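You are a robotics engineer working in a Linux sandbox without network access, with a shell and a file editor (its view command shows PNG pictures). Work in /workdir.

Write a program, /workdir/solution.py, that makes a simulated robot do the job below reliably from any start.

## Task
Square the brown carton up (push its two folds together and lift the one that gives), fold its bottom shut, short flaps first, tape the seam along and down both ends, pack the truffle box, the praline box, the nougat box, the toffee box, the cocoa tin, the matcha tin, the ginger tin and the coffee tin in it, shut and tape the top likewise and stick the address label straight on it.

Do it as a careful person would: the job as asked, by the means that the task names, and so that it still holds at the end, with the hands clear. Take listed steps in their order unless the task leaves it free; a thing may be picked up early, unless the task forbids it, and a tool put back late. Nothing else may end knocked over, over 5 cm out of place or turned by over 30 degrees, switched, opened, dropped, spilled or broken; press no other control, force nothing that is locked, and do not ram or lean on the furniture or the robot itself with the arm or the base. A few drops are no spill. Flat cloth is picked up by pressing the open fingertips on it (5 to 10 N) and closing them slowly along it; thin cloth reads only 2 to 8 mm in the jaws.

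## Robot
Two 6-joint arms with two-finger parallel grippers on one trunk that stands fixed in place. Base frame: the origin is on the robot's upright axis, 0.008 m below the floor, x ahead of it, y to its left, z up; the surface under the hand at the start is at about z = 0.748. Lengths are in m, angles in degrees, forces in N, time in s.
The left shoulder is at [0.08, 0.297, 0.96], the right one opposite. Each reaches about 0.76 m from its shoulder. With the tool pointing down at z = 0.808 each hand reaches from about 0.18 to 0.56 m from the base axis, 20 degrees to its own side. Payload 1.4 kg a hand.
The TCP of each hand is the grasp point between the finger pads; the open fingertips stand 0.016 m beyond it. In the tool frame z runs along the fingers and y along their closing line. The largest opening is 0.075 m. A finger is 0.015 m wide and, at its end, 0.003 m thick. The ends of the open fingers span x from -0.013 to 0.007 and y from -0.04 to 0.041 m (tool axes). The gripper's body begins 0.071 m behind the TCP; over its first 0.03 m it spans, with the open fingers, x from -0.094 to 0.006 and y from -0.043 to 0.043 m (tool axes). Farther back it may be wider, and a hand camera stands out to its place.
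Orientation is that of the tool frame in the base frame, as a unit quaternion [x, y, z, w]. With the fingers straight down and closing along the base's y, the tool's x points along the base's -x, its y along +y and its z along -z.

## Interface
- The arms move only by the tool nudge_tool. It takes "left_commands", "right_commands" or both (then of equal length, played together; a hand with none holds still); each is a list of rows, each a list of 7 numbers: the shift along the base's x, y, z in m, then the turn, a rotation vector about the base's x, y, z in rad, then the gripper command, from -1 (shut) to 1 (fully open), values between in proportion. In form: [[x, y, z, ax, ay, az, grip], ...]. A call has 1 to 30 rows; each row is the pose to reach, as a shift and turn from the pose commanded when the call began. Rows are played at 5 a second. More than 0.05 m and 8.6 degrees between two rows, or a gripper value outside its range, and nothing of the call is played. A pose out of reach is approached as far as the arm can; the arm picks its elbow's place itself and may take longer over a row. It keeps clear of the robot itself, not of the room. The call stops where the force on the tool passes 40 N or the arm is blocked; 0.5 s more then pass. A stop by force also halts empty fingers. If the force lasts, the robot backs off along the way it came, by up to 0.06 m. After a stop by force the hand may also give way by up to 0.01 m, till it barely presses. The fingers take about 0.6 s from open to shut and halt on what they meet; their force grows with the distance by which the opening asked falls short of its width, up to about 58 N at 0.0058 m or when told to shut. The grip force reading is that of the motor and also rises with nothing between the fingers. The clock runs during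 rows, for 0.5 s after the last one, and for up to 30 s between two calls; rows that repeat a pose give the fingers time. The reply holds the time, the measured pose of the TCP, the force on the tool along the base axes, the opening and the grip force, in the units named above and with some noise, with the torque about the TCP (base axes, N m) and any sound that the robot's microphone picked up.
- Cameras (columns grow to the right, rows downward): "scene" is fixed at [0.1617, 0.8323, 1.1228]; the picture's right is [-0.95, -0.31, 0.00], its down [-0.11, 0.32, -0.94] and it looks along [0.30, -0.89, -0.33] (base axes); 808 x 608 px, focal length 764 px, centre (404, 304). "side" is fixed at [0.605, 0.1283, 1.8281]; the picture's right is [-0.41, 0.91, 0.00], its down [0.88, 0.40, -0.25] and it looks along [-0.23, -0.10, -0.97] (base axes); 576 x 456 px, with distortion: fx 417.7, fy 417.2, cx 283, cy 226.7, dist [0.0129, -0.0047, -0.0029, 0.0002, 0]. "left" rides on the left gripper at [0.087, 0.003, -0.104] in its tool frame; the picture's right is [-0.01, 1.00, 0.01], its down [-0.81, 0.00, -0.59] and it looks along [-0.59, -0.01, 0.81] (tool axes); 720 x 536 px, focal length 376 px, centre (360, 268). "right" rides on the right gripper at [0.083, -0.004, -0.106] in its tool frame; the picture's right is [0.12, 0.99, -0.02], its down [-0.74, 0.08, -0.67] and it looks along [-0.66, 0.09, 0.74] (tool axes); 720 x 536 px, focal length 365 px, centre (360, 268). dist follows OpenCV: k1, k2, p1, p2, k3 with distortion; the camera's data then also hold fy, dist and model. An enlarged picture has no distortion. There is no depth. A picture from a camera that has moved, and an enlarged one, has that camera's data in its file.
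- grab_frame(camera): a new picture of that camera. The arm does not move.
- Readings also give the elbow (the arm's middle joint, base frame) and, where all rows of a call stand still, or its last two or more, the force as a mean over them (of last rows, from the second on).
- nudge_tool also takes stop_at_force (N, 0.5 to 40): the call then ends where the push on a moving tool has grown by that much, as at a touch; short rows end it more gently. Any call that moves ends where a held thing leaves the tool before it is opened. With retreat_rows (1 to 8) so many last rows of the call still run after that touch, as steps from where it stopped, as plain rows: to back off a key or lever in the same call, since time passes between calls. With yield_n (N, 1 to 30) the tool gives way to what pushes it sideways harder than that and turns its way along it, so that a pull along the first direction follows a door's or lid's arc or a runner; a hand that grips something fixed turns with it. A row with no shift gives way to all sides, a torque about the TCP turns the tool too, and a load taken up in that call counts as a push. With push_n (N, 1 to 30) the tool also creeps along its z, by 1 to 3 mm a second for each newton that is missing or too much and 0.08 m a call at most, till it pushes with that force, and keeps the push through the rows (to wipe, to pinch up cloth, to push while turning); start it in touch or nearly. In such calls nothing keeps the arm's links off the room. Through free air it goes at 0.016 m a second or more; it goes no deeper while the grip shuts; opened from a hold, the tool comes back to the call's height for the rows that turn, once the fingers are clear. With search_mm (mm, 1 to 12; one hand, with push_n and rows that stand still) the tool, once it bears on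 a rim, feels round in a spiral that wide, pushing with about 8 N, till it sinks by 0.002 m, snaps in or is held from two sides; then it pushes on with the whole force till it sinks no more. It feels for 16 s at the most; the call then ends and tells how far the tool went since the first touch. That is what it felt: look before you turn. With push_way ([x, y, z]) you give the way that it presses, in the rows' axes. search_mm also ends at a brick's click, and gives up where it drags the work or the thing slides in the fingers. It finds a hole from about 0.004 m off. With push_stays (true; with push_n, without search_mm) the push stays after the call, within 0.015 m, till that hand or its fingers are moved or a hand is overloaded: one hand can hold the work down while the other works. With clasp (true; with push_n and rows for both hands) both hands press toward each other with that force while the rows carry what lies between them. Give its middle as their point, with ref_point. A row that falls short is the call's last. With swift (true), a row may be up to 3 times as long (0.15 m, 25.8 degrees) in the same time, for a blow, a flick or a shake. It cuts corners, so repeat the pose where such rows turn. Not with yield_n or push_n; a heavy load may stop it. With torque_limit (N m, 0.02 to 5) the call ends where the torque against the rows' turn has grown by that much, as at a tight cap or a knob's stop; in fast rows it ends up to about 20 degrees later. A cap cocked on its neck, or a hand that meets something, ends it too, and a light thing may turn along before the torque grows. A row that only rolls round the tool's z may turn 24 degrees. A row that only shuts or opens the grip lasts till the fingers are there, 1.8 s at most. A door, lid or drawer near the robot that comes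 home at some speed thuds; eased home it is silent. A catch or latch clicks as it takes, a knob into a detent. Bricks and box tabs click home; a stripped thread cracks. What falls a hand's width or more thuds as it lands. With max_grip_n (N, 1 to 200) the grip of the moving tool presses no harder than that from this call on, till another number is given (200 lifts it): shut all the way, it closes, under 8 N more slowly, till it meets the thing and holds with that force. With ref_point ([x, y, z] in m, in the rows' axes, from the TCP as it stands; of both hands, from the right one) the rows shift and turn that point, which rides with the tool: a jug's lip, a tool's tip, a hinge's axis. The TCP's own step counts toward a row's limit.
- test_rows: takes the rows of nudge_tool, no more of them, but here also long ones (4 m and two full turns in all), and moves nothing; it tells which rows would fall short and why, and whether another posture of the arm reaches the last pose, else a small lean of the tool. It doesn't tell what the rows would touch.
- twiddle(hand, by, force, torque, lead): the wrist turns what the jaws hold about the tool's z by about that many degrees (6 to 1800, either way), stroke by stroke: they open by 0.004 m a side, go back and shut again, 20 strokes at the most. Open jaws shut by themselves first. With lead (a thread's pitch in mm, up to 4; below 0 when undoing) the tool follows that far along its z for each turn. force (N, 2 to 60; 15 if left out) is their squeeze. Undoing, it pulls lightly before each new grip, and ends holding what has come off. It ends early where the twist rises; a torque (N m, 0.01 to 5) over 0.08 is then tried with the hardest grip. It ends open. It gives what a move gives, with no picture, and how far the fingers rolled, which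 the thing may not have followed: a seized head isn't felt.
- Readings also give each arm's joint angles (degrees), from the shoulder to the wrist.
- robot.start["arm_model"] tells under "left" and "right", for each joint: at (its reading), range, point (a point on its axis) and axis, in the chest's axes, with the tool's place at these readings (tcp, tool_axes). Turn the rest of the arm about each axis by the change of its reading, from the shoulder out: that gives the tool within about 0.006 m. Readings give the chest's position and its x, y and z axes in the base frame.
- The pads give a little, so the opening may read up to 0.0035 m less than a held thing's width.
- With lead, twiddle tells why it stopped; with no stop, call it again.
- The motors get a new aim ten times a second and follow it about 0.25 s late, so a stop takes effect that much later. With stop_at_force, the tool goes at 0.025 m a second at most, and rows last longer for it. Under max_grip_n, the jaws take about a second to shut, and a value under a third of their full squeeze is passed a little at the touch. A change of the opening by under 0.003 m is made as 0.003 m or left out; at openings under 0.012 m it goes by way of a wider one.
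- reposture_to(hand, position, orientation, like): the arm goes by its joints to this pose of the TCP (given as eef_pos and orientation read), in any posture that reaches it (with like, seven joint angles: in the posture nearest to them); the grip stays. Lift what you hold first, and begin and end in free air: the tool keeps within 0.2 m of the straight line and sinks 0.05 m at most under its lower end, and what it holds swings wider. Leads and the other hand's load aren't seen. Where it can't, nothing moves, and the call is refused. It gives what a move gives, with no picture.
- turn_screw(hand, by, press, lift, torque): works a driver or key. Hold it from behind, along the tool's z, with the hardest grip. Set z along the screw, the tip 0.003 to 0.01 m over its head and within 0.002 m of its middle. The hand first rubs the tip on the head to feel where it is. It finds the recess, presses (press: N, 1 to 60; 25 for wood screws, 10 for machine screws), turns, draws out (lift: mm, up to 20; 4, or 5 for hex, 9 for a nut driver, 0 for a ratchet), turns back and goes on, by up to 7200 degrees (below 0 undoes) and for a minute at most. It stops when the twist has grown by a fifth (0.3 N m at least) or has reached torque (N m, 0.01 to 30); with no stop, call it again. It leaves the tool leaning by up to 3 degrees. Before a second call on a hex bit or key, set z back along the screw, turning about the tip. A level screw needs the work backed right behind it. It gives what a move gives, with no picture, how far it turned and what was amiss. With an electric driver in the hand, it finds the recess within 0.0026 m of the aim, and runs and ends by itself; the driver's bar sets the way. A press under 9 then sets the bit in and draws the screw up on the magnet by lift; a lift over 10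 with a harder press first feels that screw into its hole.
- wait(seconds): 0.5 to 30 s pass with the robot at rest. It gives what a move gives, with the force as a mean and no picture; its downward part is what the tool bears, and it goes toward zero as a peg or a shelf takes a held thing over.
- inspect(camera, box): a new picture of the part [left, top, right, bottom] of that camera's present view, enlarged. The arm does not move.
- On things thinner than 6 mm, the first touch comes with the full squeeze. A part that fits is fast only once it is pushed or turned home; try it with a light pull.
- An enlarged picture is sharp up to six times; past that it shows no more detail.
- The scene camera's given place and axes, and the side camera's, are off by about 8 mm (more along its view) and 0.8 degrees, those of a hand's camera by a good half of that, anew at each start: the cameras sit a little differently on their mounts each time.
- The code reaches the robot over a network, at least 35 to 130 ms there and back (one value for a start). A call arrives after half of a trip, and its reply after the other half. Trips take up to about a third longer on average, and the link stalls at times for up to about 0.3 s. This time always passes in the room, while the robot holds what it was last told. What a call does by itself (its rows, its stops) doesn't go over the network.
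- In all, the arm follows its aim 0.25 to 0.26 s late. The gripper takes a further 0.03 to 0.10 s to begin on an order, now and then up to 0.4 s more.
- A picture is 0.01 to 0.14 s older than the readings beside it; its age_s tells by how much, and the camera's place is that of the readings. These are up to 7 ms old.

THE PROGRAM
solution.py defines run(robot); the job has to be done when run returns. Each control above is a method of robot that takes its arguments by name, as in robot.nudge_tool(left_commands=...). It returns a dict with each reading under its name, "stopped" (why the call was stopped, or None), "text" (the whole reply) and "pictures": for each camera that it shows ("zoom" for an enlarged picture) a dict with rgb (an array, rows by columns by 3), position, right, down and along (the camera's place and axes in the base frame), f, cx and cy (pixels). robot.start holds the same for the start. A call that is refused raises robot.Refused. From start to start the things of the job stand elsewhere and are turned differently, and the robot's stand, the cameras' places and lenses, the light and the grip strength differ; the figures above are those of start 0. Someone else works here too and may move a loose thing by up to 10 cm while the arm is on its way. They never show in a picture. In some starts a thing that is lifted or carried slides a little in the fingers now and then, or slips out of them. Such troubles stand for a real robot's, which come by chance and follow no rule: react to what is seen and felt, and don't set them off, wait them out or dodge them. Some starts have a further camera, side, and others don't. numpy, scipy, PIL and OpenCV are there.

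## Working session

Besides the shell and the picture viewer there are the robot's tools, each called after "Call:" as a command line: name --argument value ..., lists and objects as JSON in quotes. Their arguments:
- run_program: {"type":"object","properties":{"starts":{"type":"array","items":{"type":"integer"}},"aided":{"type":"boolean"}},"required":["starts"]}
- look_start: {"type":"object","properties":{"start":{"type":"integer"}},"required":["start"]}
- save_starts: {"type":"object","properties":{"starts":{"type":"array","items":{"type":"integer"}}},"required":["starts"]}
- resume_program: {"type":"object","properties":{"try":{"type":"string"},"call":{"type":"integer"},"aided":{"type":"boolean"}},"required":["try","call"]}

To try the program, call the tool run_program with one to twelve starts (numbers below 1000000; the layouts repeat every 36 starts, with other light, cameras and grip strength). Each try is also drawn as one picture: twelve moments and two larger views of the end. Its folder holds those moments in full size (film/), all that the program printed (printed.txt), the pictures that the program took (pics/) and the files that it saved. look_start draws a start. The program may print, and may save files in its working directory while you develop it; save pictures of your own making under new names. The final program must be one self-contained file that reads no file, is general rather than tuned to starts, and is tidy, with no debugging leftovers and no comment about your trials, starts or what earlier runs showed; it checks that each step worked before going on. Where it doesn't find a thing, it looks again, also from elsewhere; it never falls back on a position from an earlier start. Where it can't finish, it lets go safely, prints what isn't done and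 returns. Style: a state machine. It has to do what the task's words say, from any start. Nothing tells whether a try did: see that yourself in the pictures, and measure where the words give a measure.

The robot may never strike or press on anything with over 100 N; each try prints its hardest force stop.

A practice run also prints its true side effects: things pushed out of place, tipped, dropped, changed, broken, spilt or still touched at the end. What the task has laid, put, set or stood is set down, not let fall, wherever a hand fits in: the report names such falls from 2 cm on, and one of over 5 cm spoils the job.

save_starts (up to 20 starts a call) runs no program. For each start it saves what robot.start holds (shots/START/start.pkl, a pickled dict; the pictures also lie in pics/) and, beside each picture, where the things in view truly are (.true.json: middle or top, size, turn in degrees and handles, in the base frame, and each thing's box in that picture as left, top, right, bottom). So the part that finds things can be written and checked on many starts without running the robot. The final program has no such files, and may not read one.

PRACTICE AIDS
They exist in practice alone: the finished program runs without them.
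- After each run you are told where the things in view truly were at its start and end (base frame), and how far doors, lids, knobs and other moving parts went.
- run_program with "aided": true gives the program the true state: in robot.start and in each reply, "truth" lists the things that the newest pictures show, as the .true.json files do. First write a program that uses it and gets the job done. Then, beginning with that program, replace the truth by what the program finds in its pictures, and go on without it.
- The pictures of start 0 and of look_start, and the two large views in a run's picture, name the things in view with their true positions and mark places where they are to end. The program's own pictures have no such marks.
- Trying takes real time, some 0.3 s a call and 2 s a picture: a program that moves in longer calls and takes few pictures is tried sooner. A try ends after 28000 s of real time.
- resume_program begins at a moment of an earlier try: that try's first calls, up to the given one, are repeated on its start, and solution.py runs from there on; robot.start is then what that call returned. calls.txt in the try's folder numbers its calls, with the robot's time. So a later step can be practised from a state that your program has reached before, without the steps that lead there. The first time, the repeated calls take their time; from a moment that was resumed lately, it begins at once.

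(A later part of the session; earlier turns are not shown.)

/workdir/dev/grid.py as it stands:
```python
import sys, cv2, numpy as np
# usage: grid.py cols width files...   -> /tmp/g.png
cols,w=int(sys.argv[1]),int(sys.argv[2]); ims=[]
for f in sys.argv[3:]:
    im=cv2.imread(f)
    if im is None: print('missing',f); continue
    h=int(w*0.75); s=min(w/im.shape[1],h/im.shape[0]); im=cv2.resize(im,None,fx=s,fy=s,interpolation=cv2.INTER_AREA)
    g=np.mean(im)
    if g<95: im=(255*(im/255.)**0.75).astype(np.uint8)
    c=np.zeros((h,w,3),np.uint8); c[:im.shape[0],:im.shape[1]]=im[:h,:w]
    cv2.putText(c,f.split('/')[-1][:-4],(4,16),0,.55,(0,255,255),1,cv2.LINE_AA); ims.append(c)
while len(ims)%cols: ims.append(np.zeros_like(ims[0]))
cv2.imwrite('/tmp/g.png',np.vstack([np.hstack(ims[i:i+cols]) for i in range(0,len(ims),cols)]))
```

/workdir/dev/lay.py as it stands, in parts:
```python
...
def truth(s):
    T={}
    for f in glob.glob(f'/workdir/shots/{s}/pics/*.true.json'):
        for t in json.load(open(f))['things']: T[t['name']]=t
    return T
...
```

Call:
run_program --starts '[1,2,4,7,9,10,11,13,14,15,16,17]' --aided true

```text
start 1: the program ran to its end; ended at 59 s after 44 calls; force stops 0; side effects: none; picture: runs/059_start1/film.png
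truly, at the start (base frame, m): brown carton middle [0.449, 0.033, 0.741], turned -77.0 degrees; truffle box middle [0.644, 0.073, 0.757], turned 122.0 degrees; brown carton inside top [0.406, 0.023, 0.823], turned -77.0 degrees; praline box middle [0.416, 0.324, 0.757], turned 47.0 degrees; nougat box middle [0.547, 0.418, 0.757], turned -84.0 degrees; toffee box middle [0.671, 0.206, 0.757], turned -5.0 degrees; cocoa tin middle [0.755, 0.239, 0.758], turned -164.0 degrees; matcha tin middle [0.541, 0.311, 0.758], turned -94.0 degrees; ginger tin middle [0.357, 0.407, 0.758], turned -153.0 degrees; coffee tin middle [0.512, 0.193, 0.758], turned 143.0 degrees; address label middle [0.443, -0.511, 0.814], turned -115.0 degrees; label feeder middle [0.473, -0.525, 0.777], turned -115.0 degrees; red tape gun middle [0.495, -0.345, 0.768], turned -4.0 degrees; brown carton right bottom flap middle [0.407, -0.177, 0.744], turned to -0.0 degrees (shut 90.0, open 0.0); brown carton back bottom flap middle [0.395, -0.143, 0.751], turned to 0.0 degrees (shut 90.0, open 0.0); brown carton left wall middle [0.442, 0.067, 0.748], turned to 2.0 degrees (shut 90.0, open 0.0)
truly, at the end (base frame, m): brown carton middle [0.449, 0.033, 0.741], turned -77.0 degrees; truffle box middle [0.644, 0.073, 0.757], turned 122.0 degrees; brown carton inside top [0.406, 0.023, 0.823], turned -77.0 degrees; praline box middle [0.416, 0.324, 0.757], turned 47.0 degrees; nougat box middle [0.547, 0.418, 0.757], turned -84.0 degrees; toffee box middle [0.671, 0.206, 0.757], turned -5.0 degrees; cocoa tin middle [0.755, 0.239, 0.758], turned -164.0 degrees; matcha tin middle [0.541, 0.311, 0.758], turned -94.0 degrees; ginger tin middle [0.357, 0.407, 0.758], turned -153.0 degrees; coffee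 tin middle [0.512, 0.193, 0.758], turned 143.0 degrees; address label middle [0.443, -0.511, 0.814], turned -115.0 degrees; brown carton back bottom flap middle [0.395, -0.143, 0.751], turned to 0.0 degrees (shut 90.0, open 0.0); brown carton front bottom flap middle [0.36, 0.013, 0.741], turned to 0.0 degrees (shut 90.0, open 0.0); brown carton left bottom flap middle [0.356, 0.048, 0.748], turned to 0.0 degrees (shut 90.0, open 0.0); brown carton back wall middle [0.484, -0.123, 0.751], turned to 178.0 degrees (shut 90.0, open 0.0); brown carton left wall middle [0.442, 0.067, 0.748], turned to 2.0 degrees (shut 90.0, open 0.0)
truly, parts that move: brown carton right bottom flap turns from 90 (shut) to 0 (open) degrees: -0 at the start, -0 to -0 on the way, -0 at the end; brown carton back bottom flap turns from 90 (shut) to 0 (open) degrees: 0 at the start, 0 to 0 on the way, 0 at the end; brown carton left wall turns from 90 (shut) to 0 (open) degrees: 2 at the start, 2 to 2 on the way, 2 at the end; brown carton front bottom flap turns from 90 (shut) to 0 (open) degrees: 0 at the start, 0 to 0 on the way, 0 at the end; brown carton back wall turns from 90 (shut) to 0 (open) degrees: 178 at the start, 178 to 178 on the way, 178 at the end; brown carton left bottom flap turns from 90 (shut) to 0 (open) degrees: 0 at the start, 0 to 0 on the way, 0 at the end; brown carton left top flap turns from 90 (shut) to 0 (open) degrees: 0 at the start, 0 to 0 on the way, 0 at the end; brown carton front top flap turns from 90 (shut) to 0 (open) degrees: 0 at the start, 0 to 0 on the way, 0 at the end
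  !! 24 None ['right hand out of reach, approached as far as the arm can: row 9 (row 9: the arm would meet the other arm; short by 0.004 m and 7.0 degrees)']
1 an arm was stopped on its way: out of reach
  !! 26 None ['right hand out of reach, approached as far as the arm can: row 20 (row 20: the arm would meet the other arm; short by 0.012 m and 7.0 degrees)']
2 an arm was stopped on its way: out of reach

start 2: the program ran to its end; ended at 50 s after 41 calls; force stops 0; side effects: none; picture: runs/059_start2/film.png
truly, at the start (base frame, m): brown carton middle [0.457, 0.132, 0.733], turned -83.0 degrees; truffle box middle [0.674, 0.479, 0.749], turned -23.0 degrees; brown carton inside top [0.413, 0.126, 0.814], turned -83.0 degrees; praline box middle [0.463, 0.288, 0.749], turned -113.0 degrees; nougat box middle [0.532, 0.505, 0.749], turned -26.0 degrees; toffee box middle [0.516, 0.361, 0.749], turned 90.0 degrees; cocoa tin middle [0.671, 0.202, 0.749], turned 92.0 degrees; matcha tin middle [0.431, 0.429, 0.749], turned -12.0 degrees; ginger tin middle [0.613, 0.378, 0.749], turned 166.0 degrees; coffee tin middle [0.773, 0.273, 0.749], turned 63.0 degrees; address label middle [0.428, -0.443, 0.806], turned -114.0 degrees; brown carton back bottom flap middle [0.387, -0.038, 0.742], turned to 0.0 degrees (shut 90.0, open 0.0); brown carton front bottom flap middle [0.367, 0.12, 0.733], turned to 0.0 degrees (shut 90.0, open 0.0); brown carton left bottom flap middle [0.366, 0.156, 0.739], turned to 0.0 degrees (shut 90.0, open 0.0); brown carton back wall middle [0.478, -0.026, 0.742], turned to 178.0 degrees (shut 90.0, open 0.0); brown carton left wall middle [0.453, 0.167, 0.739], turned to 2.0 degrees (shut 90.0, open 0.0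)
truly, at the end (base frame, m): brown carton middle [0.457, 0.132, 0.733], turned -83.0 degrees; truffle box middle [0.674, 0.479, 0.749], turned -23.0 degrees; brown carton inside top [0.413, 0.126, 0.814], turned -83.0 degrees; praline box middle [0.463, 0.288, 0.749], turned -113.0 degrees; nougat box middle [0.532, 0.505, 0.749], turned -26.0 degrees; toffee box middle [0.516, 0.361, 0.749], turned 90.0 degrees; cocoa tin middle [0.671, 0.202, 0.749], turned 92.0 degrees; matcha tin middle [0.431, 0.429, 0.749], turned -12.0 degrees; ginger tin middle [0.613, 0.378, 0.749], turned 166.0 degrees; coffee tin middle [0.773, 0.273, 0.749], turned 63.0 degrees; address label middle [0.428, -0.443, 0.806], turned -114.0 degrees; brown carton front bottom flap middle [0.367, 0.12, 0.733], turned to 0.0 degrees (shut 90.0, open 0.0); brown carton back bottom flap middle [0.387, -0.038, 0.742], turned to 0.0 degrees (shut 90.0, open 0.0); brown carton left bottom flap middle [0.366, 0.156, 0.739], turned to 0.0 degrees (shut 90.0, open 0.0); brown carton left wall middle [0.453, 0.167, 0.739], turned to 2.0 degrees (shut 90.0, open 0.0); brown carton back wall middle [0.478, -0.026, 0.742], turned to 178.0 degrees (shut 90.0, open 0.0)
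truly, parts that move: brown carton back bottom flap turns from 90 (shut) to 0 (open) degrees: 0 at the start, 0 to 0 on the way, 0 at the end; brown carton front bottom flap turns from 90 (shut) to 0 (open) degrees: 0 at the start, 0 to 0 on the way, 0 at the end; brown carton left bottom flap turns from 90 (shut) to 0 (open) degrees: 0 at the start, 0 to 0 on the way, 0 at the end; brown carton back wall turns from 90 (shut) to 0 (open) degrees: 178 at the start, 178 to 178 on the way, 178 at the end; brown carton left wall turns from 90 (shut) to 0 (open) degrees: 2 at the start, 2 to 2 on the way, 2 at the end; brown carton back top flap turns from 90 (shut) to 0 (open) degrees: 0 at the start, 0 to 0 on the way, 0 at the end; brown carton left top flap turns from 90 (shut) to 0 (open) degrees: 0 at the start, 0 to 0 on the way, 0 at the end; brown carton right wall turns from 90 (shut) to 0 (open) degrees: 2 at the start, 2 to 2 on the way, 2 at the end
4 no free way for the right hand
  !! 41 None ['left hand out of reach, approached as far as the arm can: row 9 (row 9: the arm would meet the other arm; short by 0.012 m and 4.0 degrees)']
7 an arm was stopped on its way: out of reach

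start 4: the program ran to its end; ended at 43 s after 42 calls; force stops 0; side effects: none; picture: runs/059_start4/film.png
truly, at the start (base frame, m): brown carton middle [0.301, 0.094, 0.746], turned -84.0 degrees; truffle box middle [0.481, 0.352, 0.762], turned -178.0 degrees; brown carton inside top [0.256, 0.089, 0.828], turned -84.0 degrees; praline box middle [0.505, 0.199, 0.762], turned -62.0 degrees; nougat box middle [0.338, 0.275, 0.762], turned -19.0 degrees; toffee box middle [0.587, 0.025, 0.762], turned 1.0 degrees; cocoa tin middle [0.219, 0.486, 0.763], turned -165.0 degrees; matcha tin middle [0.244, 0.326, 0.763], turned 145.0 degrees; ginger tin middle [0.319, 0.452, 0.763], turned -37.0 degrees; coffee tin middle [0.584, 0.222, 0.763], turned 26.0 degrees; address label middle [0.561, -0.49, 0.819], turned -95.0 degrees; brown carton back wall middle [0.318, -0.065, 0.756], turned to 178.0 degrees (shut 90.0, open 0.0); brown carton back bottom flap middle [0.227, -0.075, 0.756], turned to 0.0 degrees (shut 90.0, open 0.0); brown carton right wall middle [0.322, -0.1, 0.749], turned to 2.0 degrees (shut 90.0, open 0.0); brown carton right bottom flap middle [0.235, -0.109, 0.749], turned to -0.0 degrees (shut 90.0, open 0.0); brown carton front bottom flap middle [0.21, 0.084, 0.746], turned to 0.0 degrees (shut 90.0, open 0.0)
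truly, at the end (base frame, m): brown carton middle [0.301, 0.094, 0.746], turned -84.0 degrees; truffle box middle [0.481, 0.352, 0.762], turned -178.0 degrees; brown carton inside top [0.256, 0.089, 0.828], turned -84.0 degrees; praline box middle [0.505, 0.199, 0.762], turned -62.0 degrees; nougat box middle [0.338, 0.275, 0.762], turned -19.0 degrees; toffee box middle [0.587, 0.025, 0.762], turned 1.0 degrees; cocoa tin middle [0.219, 0.486, 0.763], turned -165.0 degrees; matcha tin middle [0.244, 0.326, 0.763], turned 145.0 degrees; ginger tin middle [0.319, 0.452, 0.763], turned -37.0 degrees; coffee tin middle [0.584, 0.222, 0.763], turned 26.0 degrees; address label middle [0.561, -0.49, 0.819], turned -95.0 degrees; brown carton back wall middle [0.318, -0.065, 0.756], turned to 178.0 degrees (shut 90.0, open 0.0); brown carton back bottom flap middle [0.227, -0.075, 0.756], turned to 0.0 degrees (shut 90.0, open 0.0); brown carton left bottom flap middle [0.21, 0.12, 0.753], turned to 0.0 degrees (shut 90.0, open 0.0); brown carton right wall middle [0.322, -0.1, 0.749], turned to 2.0 degrees (shut 90.0, open 0.0); brown carton left wall middle [0.297, 0.129, 0.753], turned to 2.0 degrees (shut 90.0, open 0.0)
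truly, parts that move: brown carton back wall turns from 90 (shut) to 0 (open) degrees: 178 at the start, 178 to 178 on the way, 178 at the end; brown carton back bottom flap turns from 90 (shut) to 0 (open) degrees: 0 at the start, 0 to 0 on the way, 0 at the end; brown carton right wall turns from 90 (shut) to 0 (open) degrees: 2 at the start, 2 to 2 on the way, 2 at the end; brown carton right bottom flap turns from 90 (shut) to 0 (open) degrees: -0 at the start, -0 to -0 on the way, -0 at the end; brown carton front bottom flap turns from 90 (shut) to 0 (open) degrees: 0 at the start, 0 to 0 on the way, 0 at the end; brown carton right top flap turns from 90 (shut) to 0 (open) degrees: -0 at the start, -0 to -0 on the way, -0 at the end; brown carton back top flap turns from 90 (shut) to 0 (open) degrees: 0 at the start, 0 to 0 on the way, 0 at the end; brown carton left top flap turns from 90 (shut) to 0 (open) degrees: 0 at the start, 0 to 0 on the way, 0 at the end
  !! 42 None ['right hand out of reach, approached as far as the arm can: row 11 (row 11: the arm would meet the other arm; short by 0.005 m and 2.0 degrees)', 'the left forearm leant on something, up to 7 N']
7 an arm was stopped on its way: out of reach

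start 7: the program ran to its end; ended at 65 s after 45 calls; force stops 0; side effects: none; picture: runs/059_start7/film.png
truly, at the start (base frame, m): brown carton middle [0.381, -0.001, 0.742], turned -94.0 degrees; truffle box middle [0.674, 0.153, 0.758], turned 167.0 degrees; brown carton inside top [0.336, 0.002, 0.824], turned -94.0 degrees; praline box middle [0.503, 0.156, 0.758], turned -96.0 degrees; nougat box middle [0.436, 0.255, 0.758], turned -73.0 degrees; toffee box middle [0.352, 0.26, 0.758], turned 101.0 degrees; cocoa tin middle [0.524, 0.266, 0.759], turned -10.0 degrees; matcha tin middle [0.577, 0.128, 0.759], turned -74.0 degrees; ginger tin middle [0.581, 0.327, 0.759], turned -170.0 degrees; coffee tin middle [0.663, 0.321, 0.759], turned 106.0 degrees; address label middle [0.433, -0.543, 0.815], turned -126.0 degrees; brown carton front bottom flap middle [0.29, 0.005, 0.742], turned to 0.0 degrees (shut 90.0, open 0.0); brown carton left bottom flap middle [0.296, 0.04, 0.749], turned to 0.0 degrees (shut 90.0, open 0.0); brown carton back bottom flap middle [0.278, -0.154, 0.752], turned to 0.0 degrees (shut 90.0, open 0.0); brown carton left wall middle [0.383, 0.034, 0.749], turned to 2.0 degrees (shut 90.0, open 0.0); brown carton back wall middle [0.369, -0.161, 0.752], turned to 178.0 degrees (shut 90.0, open 0.0)
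truly, at the end (base frame, m): brown carton middle [0.381, -0.001, 0.742], turned -94.0 degrees; truffle box middle [0.674, 0.153, 0.758], turned 167.0 degrees; brown carton inside top [0.336, 0.002, 0.824], turned -94.0 degrees; praline box middle [0.503, 0.156, 0.758], turned -96.0 degrees; nougat box middle [0.436, 0.255, 0.758], turned -73.0 degrees; toffee box middle [0.352, 0.26, 0.758], turned 101.0 degrees; cocoa tin middle [0.524, 0.266, 0.759], turned -10.0 degrees; matcha tin middle [0.577, 0.128, 0.759], turned -74.0 degrees; ginger tin middle [0.581, 0.327, 0.759], turned -170.0 degrees; coffee tin middle [0.663, 0.321, 0.759], turned 106.0 degrees; address label middle [0.433, -0.543, 0.815], turned -126.0 degrees; brown carton left bottom flap middle [0.296, 0.04, 0.749], turned to 0.0 degrees (shut 90.0, open 0.0); brown carton front bottom flap middle [0.29, 0.005, 0.742], turned to 0.0 degrees (shut 90.0, open 0.0); brown carton right top flap middle [0.454, -0.202, 0.745], turned to -0.0 degrees (shut 90.0, open 0.0); red tape gun middle [0.433, -0.361, 0.769], turned -17.0 degrees; brown carton back top flap middle [0.46, -0.167, 0.752], turned to 0.0 degrees (shut 90.0, open 0.0)
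truly, parts that move: brown carton front bottom flap turns from 90 (shut) to 0 (open) degrees: 0 at the start, 0 to 0 on the way, 0 at the end; brown carton left bottom flap turns from 90 (shut) to 0 (open) degrees: 0 at the start, 0 to 0 on the way, 0 at the end; brown carton back bottom flap turns from 90 (shut) to 0 (open) degrees: 0 at the start, 0 to 0 on the way, 0 at the end; brown carton left wall turns from 90 (shut) to 0 (open) degrees: 2 at the start, 2 to 2 on the way, 2 at the end; brown carton back wall turns from 90 (shut) to 0 (open) degrees: 178 at the start, 178 to 178 on the way, 178 at the end; brown carton right bottom flap turns from 90 (shut) to 0 (open) degrees: -0 at the start, -0 to -0 on the way, -0 at the end; brown carton right wall turns from 90 (shut) to 0 (open) degrees: 2 at the start, 2 to 2 on the way, 2 at the end; brown carton back top flap turns from 90 (shut) to 0 (open) degrees: 0 at the start, 0 to 0 on the way, 0 at the end
  !! 38 None ['right hand out of reach, approached as far as the arm can: row 12 (row 12: the arm would meet the other arm; short by 0.013 m and 7.0 degrees)']
5 an arm was stopped on its way: out of reach

start 9: the program ran to its end; ended at 60 s after 42 calls; force stops 0; side effects: none; picture: runs/059_start9/film.png
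truly, at the start (base frame, m): brown carton middle [0.42, -0.068, 0.752], turned -89.0 degrees; truffle box middle [0.556, 0.215, 0.768], turned -83.0 degrees; brown carton inside top [0.375, -0.069, 0.833], turned -89.0 degrees; praline box middle [0.283, 0.191, 0.768], turned -64.0 degrees; nougat box middle [0.386, 0.247, 0.768], turned -11.0 degrees; toffee box middle [0.472, 0.273, 0.768], turned -108.0 degrees; cocoa tin middle [0.586, 0.105, 0.768], turned -70.0 degrees; matcha tin middle [0.595, -0.035, 0.768], turned 12.0 degrees; ginger tin middle [0.509, 0.153, 0.768], turned -55.0 degrees; coffee tin middle [0.303, 0.121, 0.768], turned 131.0 degrees; address label middle [0.215, -0.587, 0.825], turned -122.0 degrees; brown carton front bottom flap middle [0.329, -0.071, 0.752], turned to 0.0 degrees (shut 90.0, open 0.0); brown carton back bottom flap middle [0.333, -0.23, 0.761], turned to 0.0 degrees (shut 90.0, open 0.0); brown carton left bottom flap middle [0.332, -0.035, 0.758], turned to 0.0 degrees (shut 90.0, open 0.0); brown carton right bottom flap middle [0.337, -0.265, 0.754], turned to -0.0 degrees (shut 90.0, open 0.0); brown carton back wall middle [0.424, -0.228, 0.761], turned to 178.0 degrees (shut 90.0, open 0.0)
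truly, at the end (base frame, m): brown carton middle [0.42, -0.068, 0.752], turned -89.0 degrees; truffle box middle [0.556, 0.215, 0.768], turned -83.0 degrees; brown carton inside top [0.375, -0.069, 0.833], turned -89.0 degrees; praline box middle [0.283, 0.191, 0.768], turned -64.0 degrees; nougat box middle [0.386, 0.247, 0.768], turned -11.0 degrees; toffee box middle [0.472, 0.273, 0.768], turned -108.0 degrees; cocoa tin middle [0.586, 0.105, 0.768], turned -70.0 degrees; matcha tin middle [0.595, -0.035, 0.768], turned 12.0 degrees; ginger tin middle [0.509, 0.153, 0.768], turned -55.0 degrees; coffee tin middle [0.303, 0.121, 0.768], turned 131.0 degrees; address label middle [0.215, -0.587, 0.825], turned -122.0 degrees; brown carton front bottom flap middle [0.329, -0.071, 0.752], turned to 0.0 degrees (shut 90.0, open 0.0); brown carton left bottom flap middle [0.332, -0.035, 0.758], turned to 0.0 degrees (shut 90.0, open 0.0); red tape gun middle [0.327, -0.419, 0.779], turned -21.0 degrees; brown carton left wall middle [0.419, -0.033, 0.758], turned to 2.0 degrees (shut 90.0, open 0.0); brown carton back bottom flap middle [0.333, -0.23, 0.761], turned to 0.0 degrees (shut 90.0, open 0.0)
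truly, parts that move: brown carton front bottom flap turns from 90 (shut) to 0 (open) degrees: 0 at the start, 0 to 0 on the way, 0 at the end; brown carton back bottom flap turns from 90 (shut) to 0 (open) degrees: 0 at the start, 0 to 0 on the way, 0 at the end; brown carton left bottom flap turns from 90 (shut) to 0 (open) degrees: 0 at the start, 0 to 0 on the way, 0 at the end; brown carton right bottom flap turns from 90 (shut) to 0 (open) degrees: -0 at the start, -0 to -0 on the way, -0 at the end; brown carton back wall turns from 90 (shut) to 0 (open) degrees: 178 at the start, 178 to 178 on the way, 178 at the end; brown carton left wall turns from 90 (shut) to 0 (open) degrees: 2 at the start, 2 to 2 on the way, 2 at the end; brown carton right top flap turns from 90 (shut) to 0 (open) degrees: -0 at the start, -0 to -0 on the way, -0 at the end; brown carton back top flap turns from 90 (shut) to 0 (open) degrees: 0 at the start, 0 to 0 on the way, 0 at the end
  !! 31 None ['right hand out of reach, approached as far as the arm can: row 11 (row 11: the arm would meet the other arm; short by 0.01 m and 5.0 degrees)']
3 an arm was stopped on its way: out of reach
  !! 41 None ['right hand out of reach, approached as far as the arm can: row 9 (row 9: the arm would meet the other arm; short by 0.012 m and 5.0 degrees)']
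6 an arm was stopped on its way: out of reach
  !! 42 None ['right hand out of reach, approached as far as the arm can: row 1 (row 1: the arm would meet the other arm; short by 0.028 m and 6.0 degrees)']
7 an arm was stopped on its way: out of reach

start 10: the program ran to its end; ended at 46 s after 41 calls; force stops 0; side effects: none; picture: runs/059_start10/film.png
truly, at the start (base frame, m): brown carton middle [0.46, 0.055, 0.749], turned -106.0 degrees; truffle box middle [0.579, 0.232, 0.765], turned -113.0 degrees; brown carton inside top [0.417, 0.067, 0.831], turned -106.0 degrees; praline box middle [0.667, 0.122, 0.765], turned 25.0 degrees; nougat box middle [0.604, 0.381, 0.765], turned 164.0 degrees; toffee box middle [0.453, 0.398, 0.765], turned -33.0 degrees; cocoa tin middle [0.467, 0.235, 0.766], turned 67.0 degrees; matcha tin middle [0.664, 0.214, 0.766], turned 126.0 degrees; ginger tin middle [0.639, -0.02, 0.766], turned 118.0 degrees; coffee tin middle [0.536, 0.469, 0.766], turned -29.0 degrees; address label middle [0.586, -0.502, 0.822], turned -94.0 degrees; brown carton back bottom flap middle [0.328, -0.073, 0.759], turned to 0.0 degrees (shut 90.0, open 0.0); brown carton back wall middle [0.415, -0.099, 0.759], turned to 178.0 degrees (shut 90.0, open 0.0); brown carton front bottom flap middle [0.373, 0.081, 0.749], turned to 0.0 degrees (shut 90.0, open 0.0); brown carton left bottom flap middle [0.386, 0.113, 0.756], turned to 0.0 degrees (shut 90.0, open 0.0); brown carton left wall middle [0.47, 0.089, 0.756], turned to 2.0 degrees (shut 90.0, open 0.0)
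truly, at the end (base frame, m): brown carton middle [0.46, 0.055, 0.749], turned -106.0 degrees; truffle box middle [0.579, 0.232, 0.765], turned -113.0 degrees; brown carton inside top [0.417, 0.067, 0.831], turned -106.0 degrees; praline box middle [0.667, 0.122, 0.765], turned 25.0 degrees; nougat box middle [0.604, 0.381, 0.765], turned 164.0 degrees; toffee box middle [0.453, 0.398, 0.765], turned -33.0 degrees; cocoa tin middle [0.467, 0.235, 0.766], turned 67.0 degrees; matcha tin middle [0.664, 0.214, 0.766], turned 126.0 degrees; ginger tin middle [0.639, -0.02, 0.766], turned 118.0 degrees; coffee tin middle [0.536, 0.469, 0.766], turned -29.0 degrees; address label middle [0.586, -0.502, 0.822], turned -94.0 degrees; brown carton right top flap middle [0.489, -0.157, 0.752], turned to -0.0 degrees (shut 90.0, open 0.0); brown carton back top flap middle [0.503, -0.124, 0.759], turned to 0.0 degrees (shut 90.0, open 0.0); brown carton back wall middle [0.415, -0.099, 0.759], turned to 178.0 degrees (shut 90.0, open 0.0); brown carton right wall middle [0.405, -0.132, 0.752], turned to 2.0 degrees (shut 90.0, open 0.0); red tape gun middle [0.449, -0.299, 0.776], turned -29.0 degrees
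truly, parts that move: brown carton back bottom flap turns from 90 (shut) to 0 (open) degrees: 0 at the start, 0 to 0 on the way, 0 at the end; brown carton back wall turns from 90 (shut) to 0 (open) degrees: 178 at the start, 178 to 178 on the way, 178 at the end; brown carton front bottom flap turns from 90 (shut) to 0 (open) degrees: 0 at the start, 0 to 0 on the way, 0 at the end; brown carton left bottom flap turns from 90 (shut) to 0 (open) degrees: 0 at the start, 0 to 0 on the way, 0 at the end; brown carton left wall turns from 90 (shut) to 0 (open) degrees: 2 at the start, 2 to 2 on the way, 2 at the end; brown carton back top flap turns from 90 (shut) to 0 (open) degrees: 0 at the start, 0 to 0 on the way, 0 at the end; brown carton right bottom flap turns from 90 (shut) to 0 (open) degrees: -0 at the start, -0 to -0 on the way, -0 at the end; brown carton right wall turns from 90 (shut) to 0 (open) degrees: 2 at the start, 2 to 2 on the way, 2 at the end
  !! 28 None ['left hand out of reach, approached as far as the arm can: row 5 (row 5: the arm would meet the other arm; short by 0.013 m and 1.0 degrees)', 'the right forearm leant on something, up to 6 N']
2 an arm was stopped on its way: out of reach
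  !! 29 None ['left hand out of reach, approached as far as the arm can: row 1 (row 1: the arm would meet the other arm; short by 0.009 m and 4.0 degrees)', 'the right forearm leant on something, up to 5 N']
3 an arm was stopped on its way: out of reach

start 11: the program ran to its end; ended at 61 s after 44 calls; force stops 0; side effects: none; picture: runs/059_start11/film.png
truly, at the start (base frame, m): brown carton middle [0.445, 0.038, 0.742], turned -58.0 degrees; truffle box middle [0.548, 0.348, 0.759], turned -94.0 degrees; brown carton inside top [0.407, 0.015, 0.824], turned -58.0 degrees; praline box middle [0.689, 0.426, 0.759], turned -59.0 degrees; nougat box middle [0.347, 0.268, 0.759], turned 143.0 degrees; toffee box middle [0.678, 0.21, 0.759], turned 73.0 degrees; cocoa tin middle [0.502, 0.237, 0.759], turned -22.0 degrees; matcha tin middle [0.703, 0.06, 0.759], turned 21.0 degrees; ginger tin middle [0.472, 0.487, 0.759], turned 123.0 degrees; coffee tin middle [0.608, 0.16, 0.759], turned 38.0 degrees; address label middle [0.676, -0.487, 0.816], turned -64.0 degrees; brown carton left bottom flap middle [0.352, 0.022, 0.749], turned to 0.0 degrees (shut 90.0, open 0.0); brown carton front bottom flap middle [0.367, -0.01, 0.742], turned to 0.0 degrees (shut 90.0, open 0.0); brown carton left wall middle [0.426, 0.068, 0.749], turned to 2.0 degrees (shut 90.0, open 0.0); brown carton back bottom flap middle [0.451, -0.146, 0.752], turned to 0.0 degrees (shut 90.0, open 0.0); brown carton right bottom flap middle [0.473, -0.174, 0.745], turned to -0.0 degrees (shut 90.0, open 0.0)
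truly, at the end (base frame, m): brown carton middle [0.445, 0.038, 0.742], turned -58.0 degrees; truffle box middle [0.548, 0.348, 0.759], turned -94.0 degrees; brown carton inside top [0.407, 0.015, 0.824], turned -58.0 degrees; praline box middle [0.689, 0.426, 0.759], turned -59.0 degrees; nougat box middle [0.347, 0.268, 0.759], turned 143.0 degrees; toffee box middle [0.678, 0.21, 0.759], turned 73.0 degrees; cocoa tin middle [0.502, 0.237, 0.759], turned -22.0 degrees; matcha tin middle [0.703, 0.06, 0.759], turned 21.0 degrees; ginger tin middle [0.472, 0.487, 0.759], turned 123.0 degrees; coffee tin middle [0.608, 0.16, 0.759], turned 38.0 degrees; address label middle [0.676, -0.487, 0.816], turned -64.0 degrees; brown carton left bottom flap middle [0.352, 0.022, 0.749], turned to 0.0 degrees (shut 90.0, open 0.0); brown carton right bottom flap middle [0.473, -0.174, 0.745], turned to -0.0 degrees (shut 90.0, open 0.0); brown carton left wall middle [0.426, 0.068, 0.749], turned to 2.0 degrees (shut 90.0, open 0.0); brown carton front bottom flap middle [0.367, -0.01, 0.742], turned to 0.0 degrees (shut 90.0, open 0.0); brown carton back bottom flap middle [0.451, -0.146, 0.752], turned to 0.0 degrees (shut 90.0, open 0.0)
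truly, parts that move: brown carton left bottom flap turns from 90 (shut) to 0 (open) degrees: 0 at the start, 0 to 0 on the way, 0 at the end; brown carton front bottom flap turns from 90 (shut) to 0 (open) degrees: 0 at the start, 0 to 0 on the way, 0 at the end; brown carton left wall turns from 90 (shut) to 0 (open) degrees: 2 at the start, 2 to 2 on the way, 2 at the end; brown carton back bottom flap turns from 90 (shut) to 0 (open) degrees: 0 at the start, 0 to 0 on the way, 0 at the end; brown carton right bottom flap turns from 90 (shut) to 0 (open) degrees: -0 at the start, -0 to -0 on the way, -0 at the end; brown carton back wall turns from 90 (shut) to 0 (open) degrees: 178 at the start, 178 to 178 on the way, 178 at the end; brown carton left top flap turns from 90 (shut) to 0 (open) degrees: 0 at the start, 0 to 0 on the way, 0 at the end; brown carton right wall turns from 90 (shut) to 0 (open) degrees: 2 at the start, 2 to 2 on the way, 2 at the end
  !! 34 stopped in row 7 (left hand): the arm was blocked (arm near the other arm); the commanded pose is now the measured one ['left hand out of reach, approached as far as the arm can: row 6 (row 6: the arm would meet the other arm; short by 0.008 m and 2.0 degrees)', 'right hand out of reach, approached as far as the arm can: row 6 (row 6: the arm would meet the other arm; short by 0.016 m and 6.0 degrees)', 'stops so far: 1', 'stopped in row 7 (left hand): the arm was blocked (arm near the other arm); the commanded pose is now the measured one']
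4 an arm was stopped on its way: stopped in row 7 (left hand): the arm was blocked (arm near the other arm); the commanded pose is now the measured one
5 no free way for the right hand
  !! 35 None ['stops so far: 1']
  !! 36 None ['stops so far: 1']
  !! 37 None ['stops so far: 1']
  !! 38 None ['stops so far: 1']
  !! 41 None ['stops so far: 1']
  !! 42 None ['stops so far: 1']

start 13: the program ran to its end; ended at 60 s after 42 calls; force stops 0; side effects: none; picture: runs/059_start13/film.png
truly, at the start (base frame, m): brown carton middle [0.472, 0.016, 0.739], turned -73.0 degrees; truffle box middle [0.499, 0.23, 0.755], turned -81.0 degrees; brown carton inside top [0.43, 0.003, 0.821], turned -73.0 degrees; praline box middle [0.59, 0.281, 0.755], turned 136.0 degrees; nougat box middle [0.77, 0.293, 0.755], turned -176.0 degrees; toffee box middle [0.419, 0.4, 0.755], turned -65.0 degrees; cocoa tin middle [0.416, 0.32, 0.756], turned 113.0 degrees; matcha tin middle [0.372, 0.225, 0.756], turned 33.0 degrees; ginger tin middle [0.636, 0.391, 0.756], turned -43.0 degrees; coffee tin middle [0.685, 0.083, 0.756], turned -105.0 degrees; address label middle [0.48, -0.481, 0.813], turned -77.0 degrees; brown carton left bottom flap middle [0.378, 0.024, 0.746], turned to 0.0 degrees (shut 90.0, open 0.0); brown carton front bottom flap middle [0.385, -0.011, 0.739], turned to 0.0 degrees (shut 90.0, open 0.0); brown carton back bottom flap middle [0.432, -0.164, 0.749], turned to 0.0 degrees (shut 90.0, open 0.0); brown carton left wall middle [0.462, 0.049, 0.746], turned to 2.0 degrees (shut 90.0, open 0.0); brown carton right bottom flap middle [0.446, -0.196, 0.742], turned to -0.0 degrees (shut 90.0, open 0.0)
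truly, at the end (base frame, m): truffle box middle [0.499, 0.23, 0.755], turned -81.0 degrees; brown carton inside top [0.43, 0.003, 0.821], turned -73.0 degrees; praline box middle [0.59, 0.281, 0.755], turned 136.0 degrees; nougat box middle [0.77, 0.293, 0.755], turned -176.0 degrees; toffee box middle [0.419, 0.4, 0.755], turned -65.0 degrees; cocoa tin middle [0.416, 0.32, 0.756], turned 113.0 degrees; matcha tin middle [0.372, 0.225, 0.756], turned 33.0 degrees; ginger tin middle [0.636, 0.391, 0.756], turned -43.0 degrees; coffee tin middle [0.685, 0.083, 0.756], turned -105.0 degrees; address label middle [0.48, -0.481, 0.813], turned -77.0 degrees; brown carton left wall middle [0.462, 0.049, 0.746], turned to 2.0 degrees (shut 90.0, open 0.0); brown carton left bottom flap middle [0.378, 0.024, 0.746], turned to 0.0 degrees (shut 90.0, open 0.0); brown carton front bottom flap middle [0.385, -0.011, 0.739], turned to 0.0 degrees (shut 90.0, open 0.0); brown carton left top flap middle [0.546, 0.075, 0.746], turned to 0.0 degrees (shut 90.0, open 0.0); brown carton front top flap middle [0.56, 0.042, 0.739], turned to 0.0 degrees (shut 90.0, open 0.0); brown carton back wall middle [0.519, -0.137, 0.749], turned to 178.0 degrees (shut 90.0, open 0.0)
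truly, parts that move: brown carton left bottom flap turns from 90 (shut) to 0 (open) degrees: 0 at the start, 0 to 0 on the way, 0 at the end; brown carton front bottom flap turns from 90 (shut) to 0 (open) degrees: 0 at the start, 0 to 0 on the way, 0 at the end; brown carton back bottom flap turns from 90 (shut) to 0 (open) degrees: 0 at the start, 0 to 0 on the way, 0 at the end; brown carton left wall turns from 90 (shut) to 0 (open) degrees: 2 at the start, 2 to 2 on the way, 2 at the end; brown carton right bottom flap turns from 90 (shut) to 0 (open) degrees: -0 at the start, -0 to -0 on the way, -0 at the end; brown carton back wall turns from 90 (shut) to 0 (open) degrees: 178 at the start, 178 to 178 on the way, 178 at the end; brown carton right wall turns from 90 (shut) to 0 (open) degrees: 2 at the start, 2 to 2 on the way, 2 at the end; brown carton left top flap turns from 90 (shut) to 0 (open) degrees: 0 at the start, 0 to 0 on the way, 0 at the end
  !! 31 None ['right hand out of reach, approached as far as the arm can: row 5 (row 5: the arm would meet the other arm; short by 0.012 m and 4.0 degrees)']
3 an arm was stopped on its way: out of reach
  !! 32 None ['left hand out of reach, approached as far as the arm can: row 1 (row 1: the arm would meet the other arm; short by 0.012 m and 2.0 degrees)', 'the left forearm leant on something, up to 5 N']
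4 an arm was stopped on its way: out of reach
  !! 33 None ['left hand out of reach, approached as far as the arm can: row 1 (row 1: the arm would meet the other arm; short by 0.021 m and 6.0 degrees)', 'the left forearm leant on something, up to 5 N']
5 an arm was stopped on its way: out of reach

start 14: the program ran to its end; ended at 40 s after 37 calls; force stops 0; side effects: none; picture: runs/059_start14/film.png
truly, at the start (base frame, m): brown carton middle [0.361, -0.04, 0.734], turned -95.0 degrees; truffle box middle [0.33, 0.18, 0.75], turned -170.0 degrees; brown carton inside top [0.317, -0.037, 0.816], turned -95.0 degrees; praline box middle [0.499, 0.298, 0.75], turned 22.0 degrees; nougat box middle [0.629, 0.147, 0.75], turned 110.0 degrees; toffee box middle [0.556, 0.201, 0.75], turned 126.0 degrees; cocoa tin middle [0.455, 0.203, 0.751], turned 30.0 degrees; matcha tin middle [0.408, 0.385, 0.751], turned -54.0 degrees; ginger tin middle [0.581, -0.011, 0.751], turned -101.0 degrees; coffee tin middle [0.458, 0.125, 0.751], turned 52.0 degrees; address label middle [0.329, -0.555, 0.807], turned -100.0 degrees; brown carton front bottom flap middle [0.27, -0.033, 0.734], turned to 0.0 degrees (shut 90.0, open 0.0); brown carton left bottom flap middle [0.277, 0.002, 0.741], turned to 0.0 degrees (shut 90.0, open 0.0); brown carton back bottom flap middle [0.257, -0.192, 0.744], turned to 0.0 degrees (shut 90.0, open 0.0); brown carton left wall middle [0.364, -0.005, 0.741], turned to 2.0 degrees (shut 90.0, open 0.0); brown carton back wall middle [0.348, -0.2, 0.744], turned to 178.0 degrees (shut 90.0, open 0.0)
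truly, at the end (base frame, m): brown carton middle [0.361, -0.04, 0.734], turned -95.0 degrees; truffle box middle [0.33, 0.18, 0.75], turned -170.0 degrees; brown carton inside top [0.317, -0.037, 0.816], turned -95.0 degrees; praline box middle [0.499, 0.298, 0.75], turned 22.0 degrees; nougat box middle [0.629, 0.147, 0.75], turned 110.0 degrees; toffee box middle [0.556, 0.201, 0.75], turned 126.0 degrees; cocoa tin middle [0.455, 0.203, 0.751], turned 30.0 degrees; matcha tin middle [0.408, 0.385, 0.751], turned -54.0 degrees; ginger tin middle [0.581, -0.011, 0.751], turned -101.0 degrees; coffee tin middle [0.458, 0.125, 0.751], turned 52.0 degrees; address label middle [0.329, -0.555, 0.807], turned -100.0 degrees; brown carton back bottom flap middle [0.257, -0.192, 0.744], turned to 0.0 degrees (shut 90.0, open 0.0); brown carton left bottom flap middle [0.277, 0.002, 0.741], turned to 0.0 degrees (shut 90.0, open 0.0); brown carton back wall middle [0.348, -0.2, 0.744], turned to 178.0 degrees (shut 90.0, open 0.0); brown carton front bottom flap middle [0.27, -0.033, 0.734], turned to 0.0 degrees (shut 90.0, open 0.0); brown carton left wall middle [0.364, -0.005, 0.741], turned to 2.0 degrees (shut 90.0, open 0.0)
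truly, parts that move: brown carton front bottom flap turns from 90 (shut) to 0 (open) degrees: 0 at the start, 0 to 0 on the way, 0 at the end; brown carton left bottom flap turns from 90 (shut) to 0 (open) degrees: 0 at the start, 0 to 0 on the way, 0 at the end; brown carton back bottom flap turns from 90 (shut) to 0 (open) degrees: 0 at the start, 0 to 0 on the way, 0 at the end; brown carton left wall turns from 90 (shut) to 0 (open) degrees: 2 at the start, 2 to 2 on the way, 2 at the end; brown carton back wall turns from 90 (shut) to 0 (open) degrees: 178 at the start, 178 to 178 on the way, 178 at the end; brown carton back top flap turns from 90 (shut) to 0 (open) degrees: 0 at the start, 0 to 0 on the way, 0 at the end; brown carton left top flap turns from 90 (shut) to 0 (open) degrees: 0 at the start, 0 to 0 on the way, 0 at the end; brown carton front top flap turns from 90 (shut) to 0 (open) degrees: 0 at the start, 0 to 0 on the way, 0 at the end
  !! 27 None ['left hand out of reach, approached as far as the arm can: row 1 (row 1: the arm would meet the other arm; short by 0.007 m and 3.0 degrees)', 'right hand out of reach, approached as far as the arm can: row 1 (row 1: the arm would meet the other arm; short by 0.003 m and 4.0 degrees)']
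2 an arm was stopped on its way: out of reach
  !! 28 None ['left hand out of reach, approached as far as the arm can: row 1 (row 1: the arm would meet the other arm; short by 0.012 m and 6.0 degrees)']
3 an arm was stopped on its way: out of reach
  !! 29 None ['left hand out of reach, approached as far as the arm can: row 1 (row 1: the arm would meet the other arm; short by 0.008 m and 1.0 degrees)']
4 an arm was stopped on its way: out of reach
  !! 34 None ['right hand out of reach, approached as far as the arm can: row 4 (row 4: the arm would meet the other arm; short by 0.01 m and 3.0 degrees)']
6 an arm was stopped on its way: out of reach

start 15: the program ran to its end; ended at 45 s after 40 calls; force stops 0; side effects: none; picture: runs/059_start15/film.png
truly, at the start (base frame, m): brown carton middle [0.489, 0.029, 0.735], turned -80.0 degrees; truffle box middle [0.711, 0.058, 0.752], turned 112.0 degrees; brown carton inside top [0.445, 0.021, 0.817], turned -80.0 degrees; praline box middle [0.601, 0.381, 0.752], turned 154.0 degrees; nougat box middle [0.51, 0.219, 0.752], turned -12.0 degrees; toffee box middle [0.386, 0.269, 0.752], turned -41.0 degrees; cocoa tin middle [0.695, 0.206, 0.752], turned -115.0 degrees; matcha tin middle [0.776, 0.199, 0.752], turned 170.0 degrees; ginger tin middle [0.421, 0.415, 0.752], turned -55.0 degrees; coffee tin middle [0.481, 0.341, 0.752], turned 147.0 degrees; address label middle [0.571, -0.491, 0.809], turned -83.0 degrees; brown carton front bottom flap middle [0.399, 0.013, 0.735], turned to 0.0 degrees (shut 90.0, open 0.0); brown carton left bottom flap middle [0.397, 0.048, 0.742], turned to 0.0 degrees (shut 90.0, open 0.0); brown carton back bottom flap middle [0.428, -0.144,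 0.745], turned to 0.0 degrees (shut 90.0, open 0.0); brown carton right bottom flap middle [0.438, -0.178, 0.738], turned to -0.0 degrees (shut 90.0, open 0.0); brown carton left wall middle [0.483, 0.064, 0.742], turned to 2.0 degrees (shut 90.0, open 0.0)
truly, at the end (base frame, m): brown carton middle [0.489, 0.029, 0.735], turned -80.0 degrees; truffle box middle [0.711, 0.058, 0.752], turned 112.0 degrees; brown carton inside top [0.445, 0.021, 0.817], turned -80.0 degrees; praline box middle [0.601, 0.381, 0.752], turned 154.0 degrees; nougat box middle [0.51, 0.219, 0.752], turned -12.0 degrees; toffee box middle [0.386, 0.269, 0.752], turned -41.0 degrees; cocoa tin middle [0.695, 0.206, 0.752], turned -115.0 degrees; matcha tin middle [0.776, 0.199, 0.752], turned 170.0 degrees; ginger tin middle [0.421, 0.415, 0.752], turned -55.0 degrees; coffee tin middle [0.481, 0.341, 0.752], turned 147.0 degrees; address label middle [0.571, -0.491, 0.809], turned -83.0 degrees; brown carton left top flap middle [0.569, 0.08, 0.742], turned to 0.0 degrees (shut 90.0, open 0.0); brown carton left wall middle [0.483, 0.064, 0.742], turned to 2.0 degrees (shut 90.0, open 0.0); brown carton right wall middle [0.524, -0.163, 0.738], turned to 2.0 degrees (shut 90.0, open 0.0); brown carton back wall middle [0.518, -0.128, 0.745], turned to 178.0 degrees (shut 90.0, open 0.0); brown carton right bottom flap middle [0.438, -0.178, 0.738], turned to -0.0 degrees (shut 90.0, open 0.0)
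truly, parts that move: brown carton front bottom flap turns from 90 (shut) to 0 (open) degrees: 0 at the start, 0 to 0 on the way, 0 at the end; brown carton left bottom flap turns from 90 (shut) to 0 (open) degrees: 0 at the start, 0 to 0 on the way, 0 at the end; brown carton back bottom flap turns from 90 (shut) to 0 (open) degrees: 0 at the start, 0 to 0 on the way, 0 at the end; brown carton right bottom flap turns from 90 (shut) to 0 (open) degrees: -0 at the start, -0 to -0 on the way, -0 at the end; brown carton left wall turns from 90 (shut) to 0 (open) degrees: 2 at the start, 2 to 2 on the way, 2 at the end; brown carton back wall turns from 90 (shut) to 0 (open) degrees: 178 at the start, 178 to 178 on the way, 178 at the end; brown carton right wall turns from 90 (shut) to 0 (open) degrees: 2 at the start, 2 to 2 on the way, 2 at the end; brown carton left top flap turns from 90 (shut) to 0 (open) degrees: 0 at the start, 0 to 0 on the way, 0 at the end
  !! 34 None ['left hand out of reach, approached as far as the arm can: row 2 (row 2: the arm would meet the other arm; short by 0.007 m and 5.0 degrees)', 'the left forearm leant on something, up to 4 N']
4 an arm was stopped on its way: out of reach
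5 no free way for the right hand

start 16: the program ran to its end; ended at 46 s after 38 calls; force stops 0; side effects: none; picture: runs/059_start16/film.png
truly, at the start (base frame, m): brown carton middle [0.524, 0.122, 0.732], turned -88.0 degrees; truffle box middle [0.633, 0.481, 0.748], turned 115.0 degrees; brown carton inside top [0.479, 0.12, 0.814], turned -88.0 degrees; praline box middle [0.325, 0.273, 0.748], turned 4.0 degrees; nougat box middle [0.494, 0.364, 0.748], turned -11.0 degrees; toffee box middle [0.394, 0.357, 0.748], turned 31.0 degrees; cocoa tin middle [0.636, 0.35, 0.749], turned 40.0 degrees; matcha tin middle [0.447, 0.525, 0.749], turned 150.0 degrees; ginger tin middle [0.331, 0.178, 0.749], turned 91.0 degrees; coffee tin middle [0.318, 0.484, 0.749], turned -8.0 degrees; address label middle [0.513, -0.418, 0.805], turned -68.0 degrees; brown carton back bottom flap middle [0.438, -0.041, 0.741], turned to 0.0 degrees (shut 90.0, open 0.0); brown carton right bottom flap middle [0.443, -0.076, 0.735], turned to -0.0 degrees (shut 90.0, open 0.0); brown carton front bottom flap middle [0.433, 0.119, 0.732], turned to 0.0 degrees (shut 90.0, open 0.0); brown carton left bottom flap middle [0.435, 0.154, 0.739], turned to 0.0 degrees (shut 90.0, open 0.0); brown carton back wall middle [0.529, -0.038, 0.741], turned to 178.0 degrees (shut 90.0, open 0.0)
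truly, at the end (base frame, m): brown carton middle [0.524, 0.122, 0.732], turned -88.0 degrees; truffle box middle [0.633, 0.481, 0.748], turned 115.0 degrees; brown carton inside top [0.479, 0.12, 0.814], turned -88.0 degrees; praline box middle [0.325, 0.273, 0.748], turned 4.0 degrees; nougat box middle [0.494, 0.364, 0.748], turned -11.0 degrees; toffee box middle [0.394, 0.357, 0.748], turned 31.0 degrees; cocoa tin middle [0.636, 0.35, 0.749], turned 40.0 degrees; matcha tin middle [0.447, 0.525, 0.749], turned 150.0 degrees; ginger tin middle [0.331, 0.178, 0.749], turned 91.0 degrees; coffee tin middle [0.318, 0.484, 0.749], turned -8.0 degrees; address label middle [0.513, -0.418, 0.805], turned -68.0 degrees; brown carton back bottom flap middle [0.438, -0.041, 0.741], turned to 0.0 degrees (shut 90.0, open 0.0); brown carton right bottom flap middle [0.443, -0.076, 0.735], turned to -0.0 degrees (shut 90.0, open 0.0); brown carton back wall middle [0.529, -0.038, 0.741], turned to 178.0 degrees (shut 90.0, open 0.0); brown carton left bottom flap middle [0.435, 0.154, 0.739], turned to 0.0 degrees (shut 90.0, open 0.0); brown carton front bottom flap middle [0.433, 0.119, 0.732], turned to 0.0 degrees (shut 90.0, open 0.0)
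truly, parts that move: brown carton back bottom flap turns from 90 (shut) to 0 (open) degrees: 0 at the start, 0 to 0 on the way, 0 at the end; brown carton right bottom flap turns from 90 (shut) to 0 (open) degrees: -0 at the start, -0 to -0 on the way, -0 at the end; brown carton front bottom flap turns from 90 (shut) to 0 (open) degrees: 0 at the start, 0 to 0 on the way, 0 at the end; brown carton left bottom flap turns from 90 (shut) to 0 (open) degrees: 0 at the start, 0 to 0 on the way, 0 at the end; brown carton back wall turns from 90 (shut) to 0 (open) degrees: 178 at the start, 178 to 178 on the way, 178 at the end; brown carton left wall turns from 90 (shut) to 0 (open) degrees: 2 at the start, 2 to 2 on the way, 2 at the end
  !! 24 None ['left hand out of reach, approached as far as the arm can: row 3 (row 3: the arm would meet the other arm; short by 0.012 m and 4.0 degrees)', 'right hand out of reach, approached as far as the arm can: row 3 (row 3: the arm would meet the other arm; short by 0.013 m and 7.0 degrees)']
1 an arm was stopped on its way: out of reach
  !! 31 stopped in row 11 (left hand): the arm was blocked (arm near the other arm); the commanded pose is now the measured one ['left hand out of reach, approached as far as the arm can: row 11 (row 11: the arm would meet the other arm; short by 0.007 m and 4.0 degrees)', 'right hand out of reach, approached as far as the arm can: row 11 (row 11: the arm would meet the other arm; short by 0.004 m and 4.0 degrees)', 'stops so far: 1', 'stopped in row 11 (left hand): the arm was blocked (arm near the other arm); the commanded pose is now the measured one']
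4 an arm was stopped on its way: stopped in row 11 (left hand): the arm was blocked (arm near the other arm); the commanded pose is now the measured one
  !! 32 None ['stops so far: 1']
  !! 33 None ['stops so far: 1']
  !! 36 None ['stops so far: 1']
7 no free way for the right hand

start 17: the program ran to its end; ended at 52 s after 46 calls; force stops 0; side effects: none; picture: runs/059_start17/film.png
truly, at the start (base frame, m): brown carton middle [0.413, 0.167, 0.748], turned -93.0 degrees; truffle box middle [0.431, 0.367, 0.765], turned 62.0 degrees; brown carton inside top [0.369, 0.169, 0.83], turned -93.0 degrees; praline box middle [0.475, 0.581, 0.765], turned -74.0 degrees; nougat box middle [0.336, 0.454, 0.765], turned 69.0 degrees; toffee box middle [0.558, 0.425, 0.765], turned 17.0 degrees; cocoa tin middle [0.62, 0.54, 0.765], turned 155.0 degrees; matcha tin middle [0.289, 0.508, 0.765], turned -33.0 degrees; ginger tin middle [0.623, 0.29, 0.765], turned -167.0 degrees; coffee tin middle [0.443, 0.471, 0.765], turned 75.0 degrees; address label middle [0.5, -0.354, 0.822], turned -88.0 degrees; brown carton back bottom flap middle [0.315, 0.011, 0.758], turned to 0.0 degrees (shut 90.0, open 0.0); brown carton right bottom flap middle [0.317, -0.024, 0.751], turned to -0.0 degrees (shut 90.0, open 0.0); brown carton back wall middle [0.406, 0.007, 0.758], turned to 178.0 degrees (shut 90.0, open 0.0); brown carton left bottom flap middle [0.327, 0.206, 0.755], turned to 0.0 degrees (shut 90.0, open 0.0); brown carton front bottom flap middle [0.322, 0.171, 0.748], turned to 0.0 degrees (shut 90.0, open 0.0)
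truly, at the end (base frame, m): brown carton middle [0.413, 0.167, 0.748], turned -93.0 degrees; truffle box middle [0.431, 0.367, 0.765], turned 62.0 degrees; brown carton inside top [0.369, 0.169, 0.83], turned -93.0 degrees; praline box middle [0.475, 0.581, 0.765], turned -74.0 degrees; nougat box middle [0.336, 0.454, 0.765], turned 69.0 degrees; toffee box middle [0.558, 0.425, 0.765], turned 17.0 degrees; cocoa tin middle [0.62, 0.54, 0.765], turned 155.0 degrees; matcha tin middle [0.289, 0.508, 0.765], turned -33.0 degrees; ginger tin middle [0.623, 0.29, 0.765], turned -167.0 degrees; coffee tin middle [0.443, 0.471, 0.765], turned 75.0 degrees; address label middle [0.5, -0.354, 0.822], turned -88.0 degrees; brown carton back bottom flap middle [0.315, 0.011, 0.758], turned to 0.0 degrees (shut 90.0, open 0.0); brown carton right bottom flap middle [0.317, -0.024, 0.751], turned to -0.0 degrees (shut 90.0, open 0.0); brown carton right wall middle [0.405, -0.028, 0.751], turned to 2.0 degrees (shut 90.0, open 0.0); brown carton right top flap middle [0.492, -0.032, 0.751], turned to -0.0 degrees (shut 90.0, open 0.0); brown carton back wall middle [0.406, 0.007, 0.758], turned to 178.0 degrees (shut 90.0, open 0.0)
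truly, parts that move: brown carton back bottom flap turns from 90 (shut) to 0 (open) degrees: 0 at the start, 0 to 0 on the way, 0 at the end; brown carton right bottom flap turns from 90 (shut) to 0 (open) degrees: -0 at the start, -0 to -0 on the way, -0 at the end; brown carton back wall turns from 90 (shut) to 0 (open) degrees: 178 at the start, 178 to 178 on the way, 178 at the end; brown carton left bottom flap turns from 90 (shut) to 0 (open) degrees: 0 at the start, 0 to 0 on the way, 0 at the end; brown carton front bottom flap turns from 90 (shut) to 0 (open) degrees: 0 at the start, 0 to 0 on the way, 0 at the end; brown carton back top flap turns from 90 (shut) to 0 (open) degrees: 0 at the start, 0 to 0 on the way, 0 at the end; brown carton right wall turns from 90 (shut) to 0 (open) degrees: 2 at the start, 2 to 2 on the way, 2 at the end; brown carton right top flap turns from 90 (shut) to 0 (open) degrees: -0 at the start, -0 to -0 on the way, -0 at the end
```

```bash
cd /workdir
cd runs/059_start15; python3 ../../dev/grid.py 4 400 left0.png left2.png left3.png left4.png right0.png right1.png right4.png right5.png ../059_start4/left3.png ../059_start4/right4.png ../059_start9/right3.png ../059_start9/scene.png
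```

```text
(no output)
```

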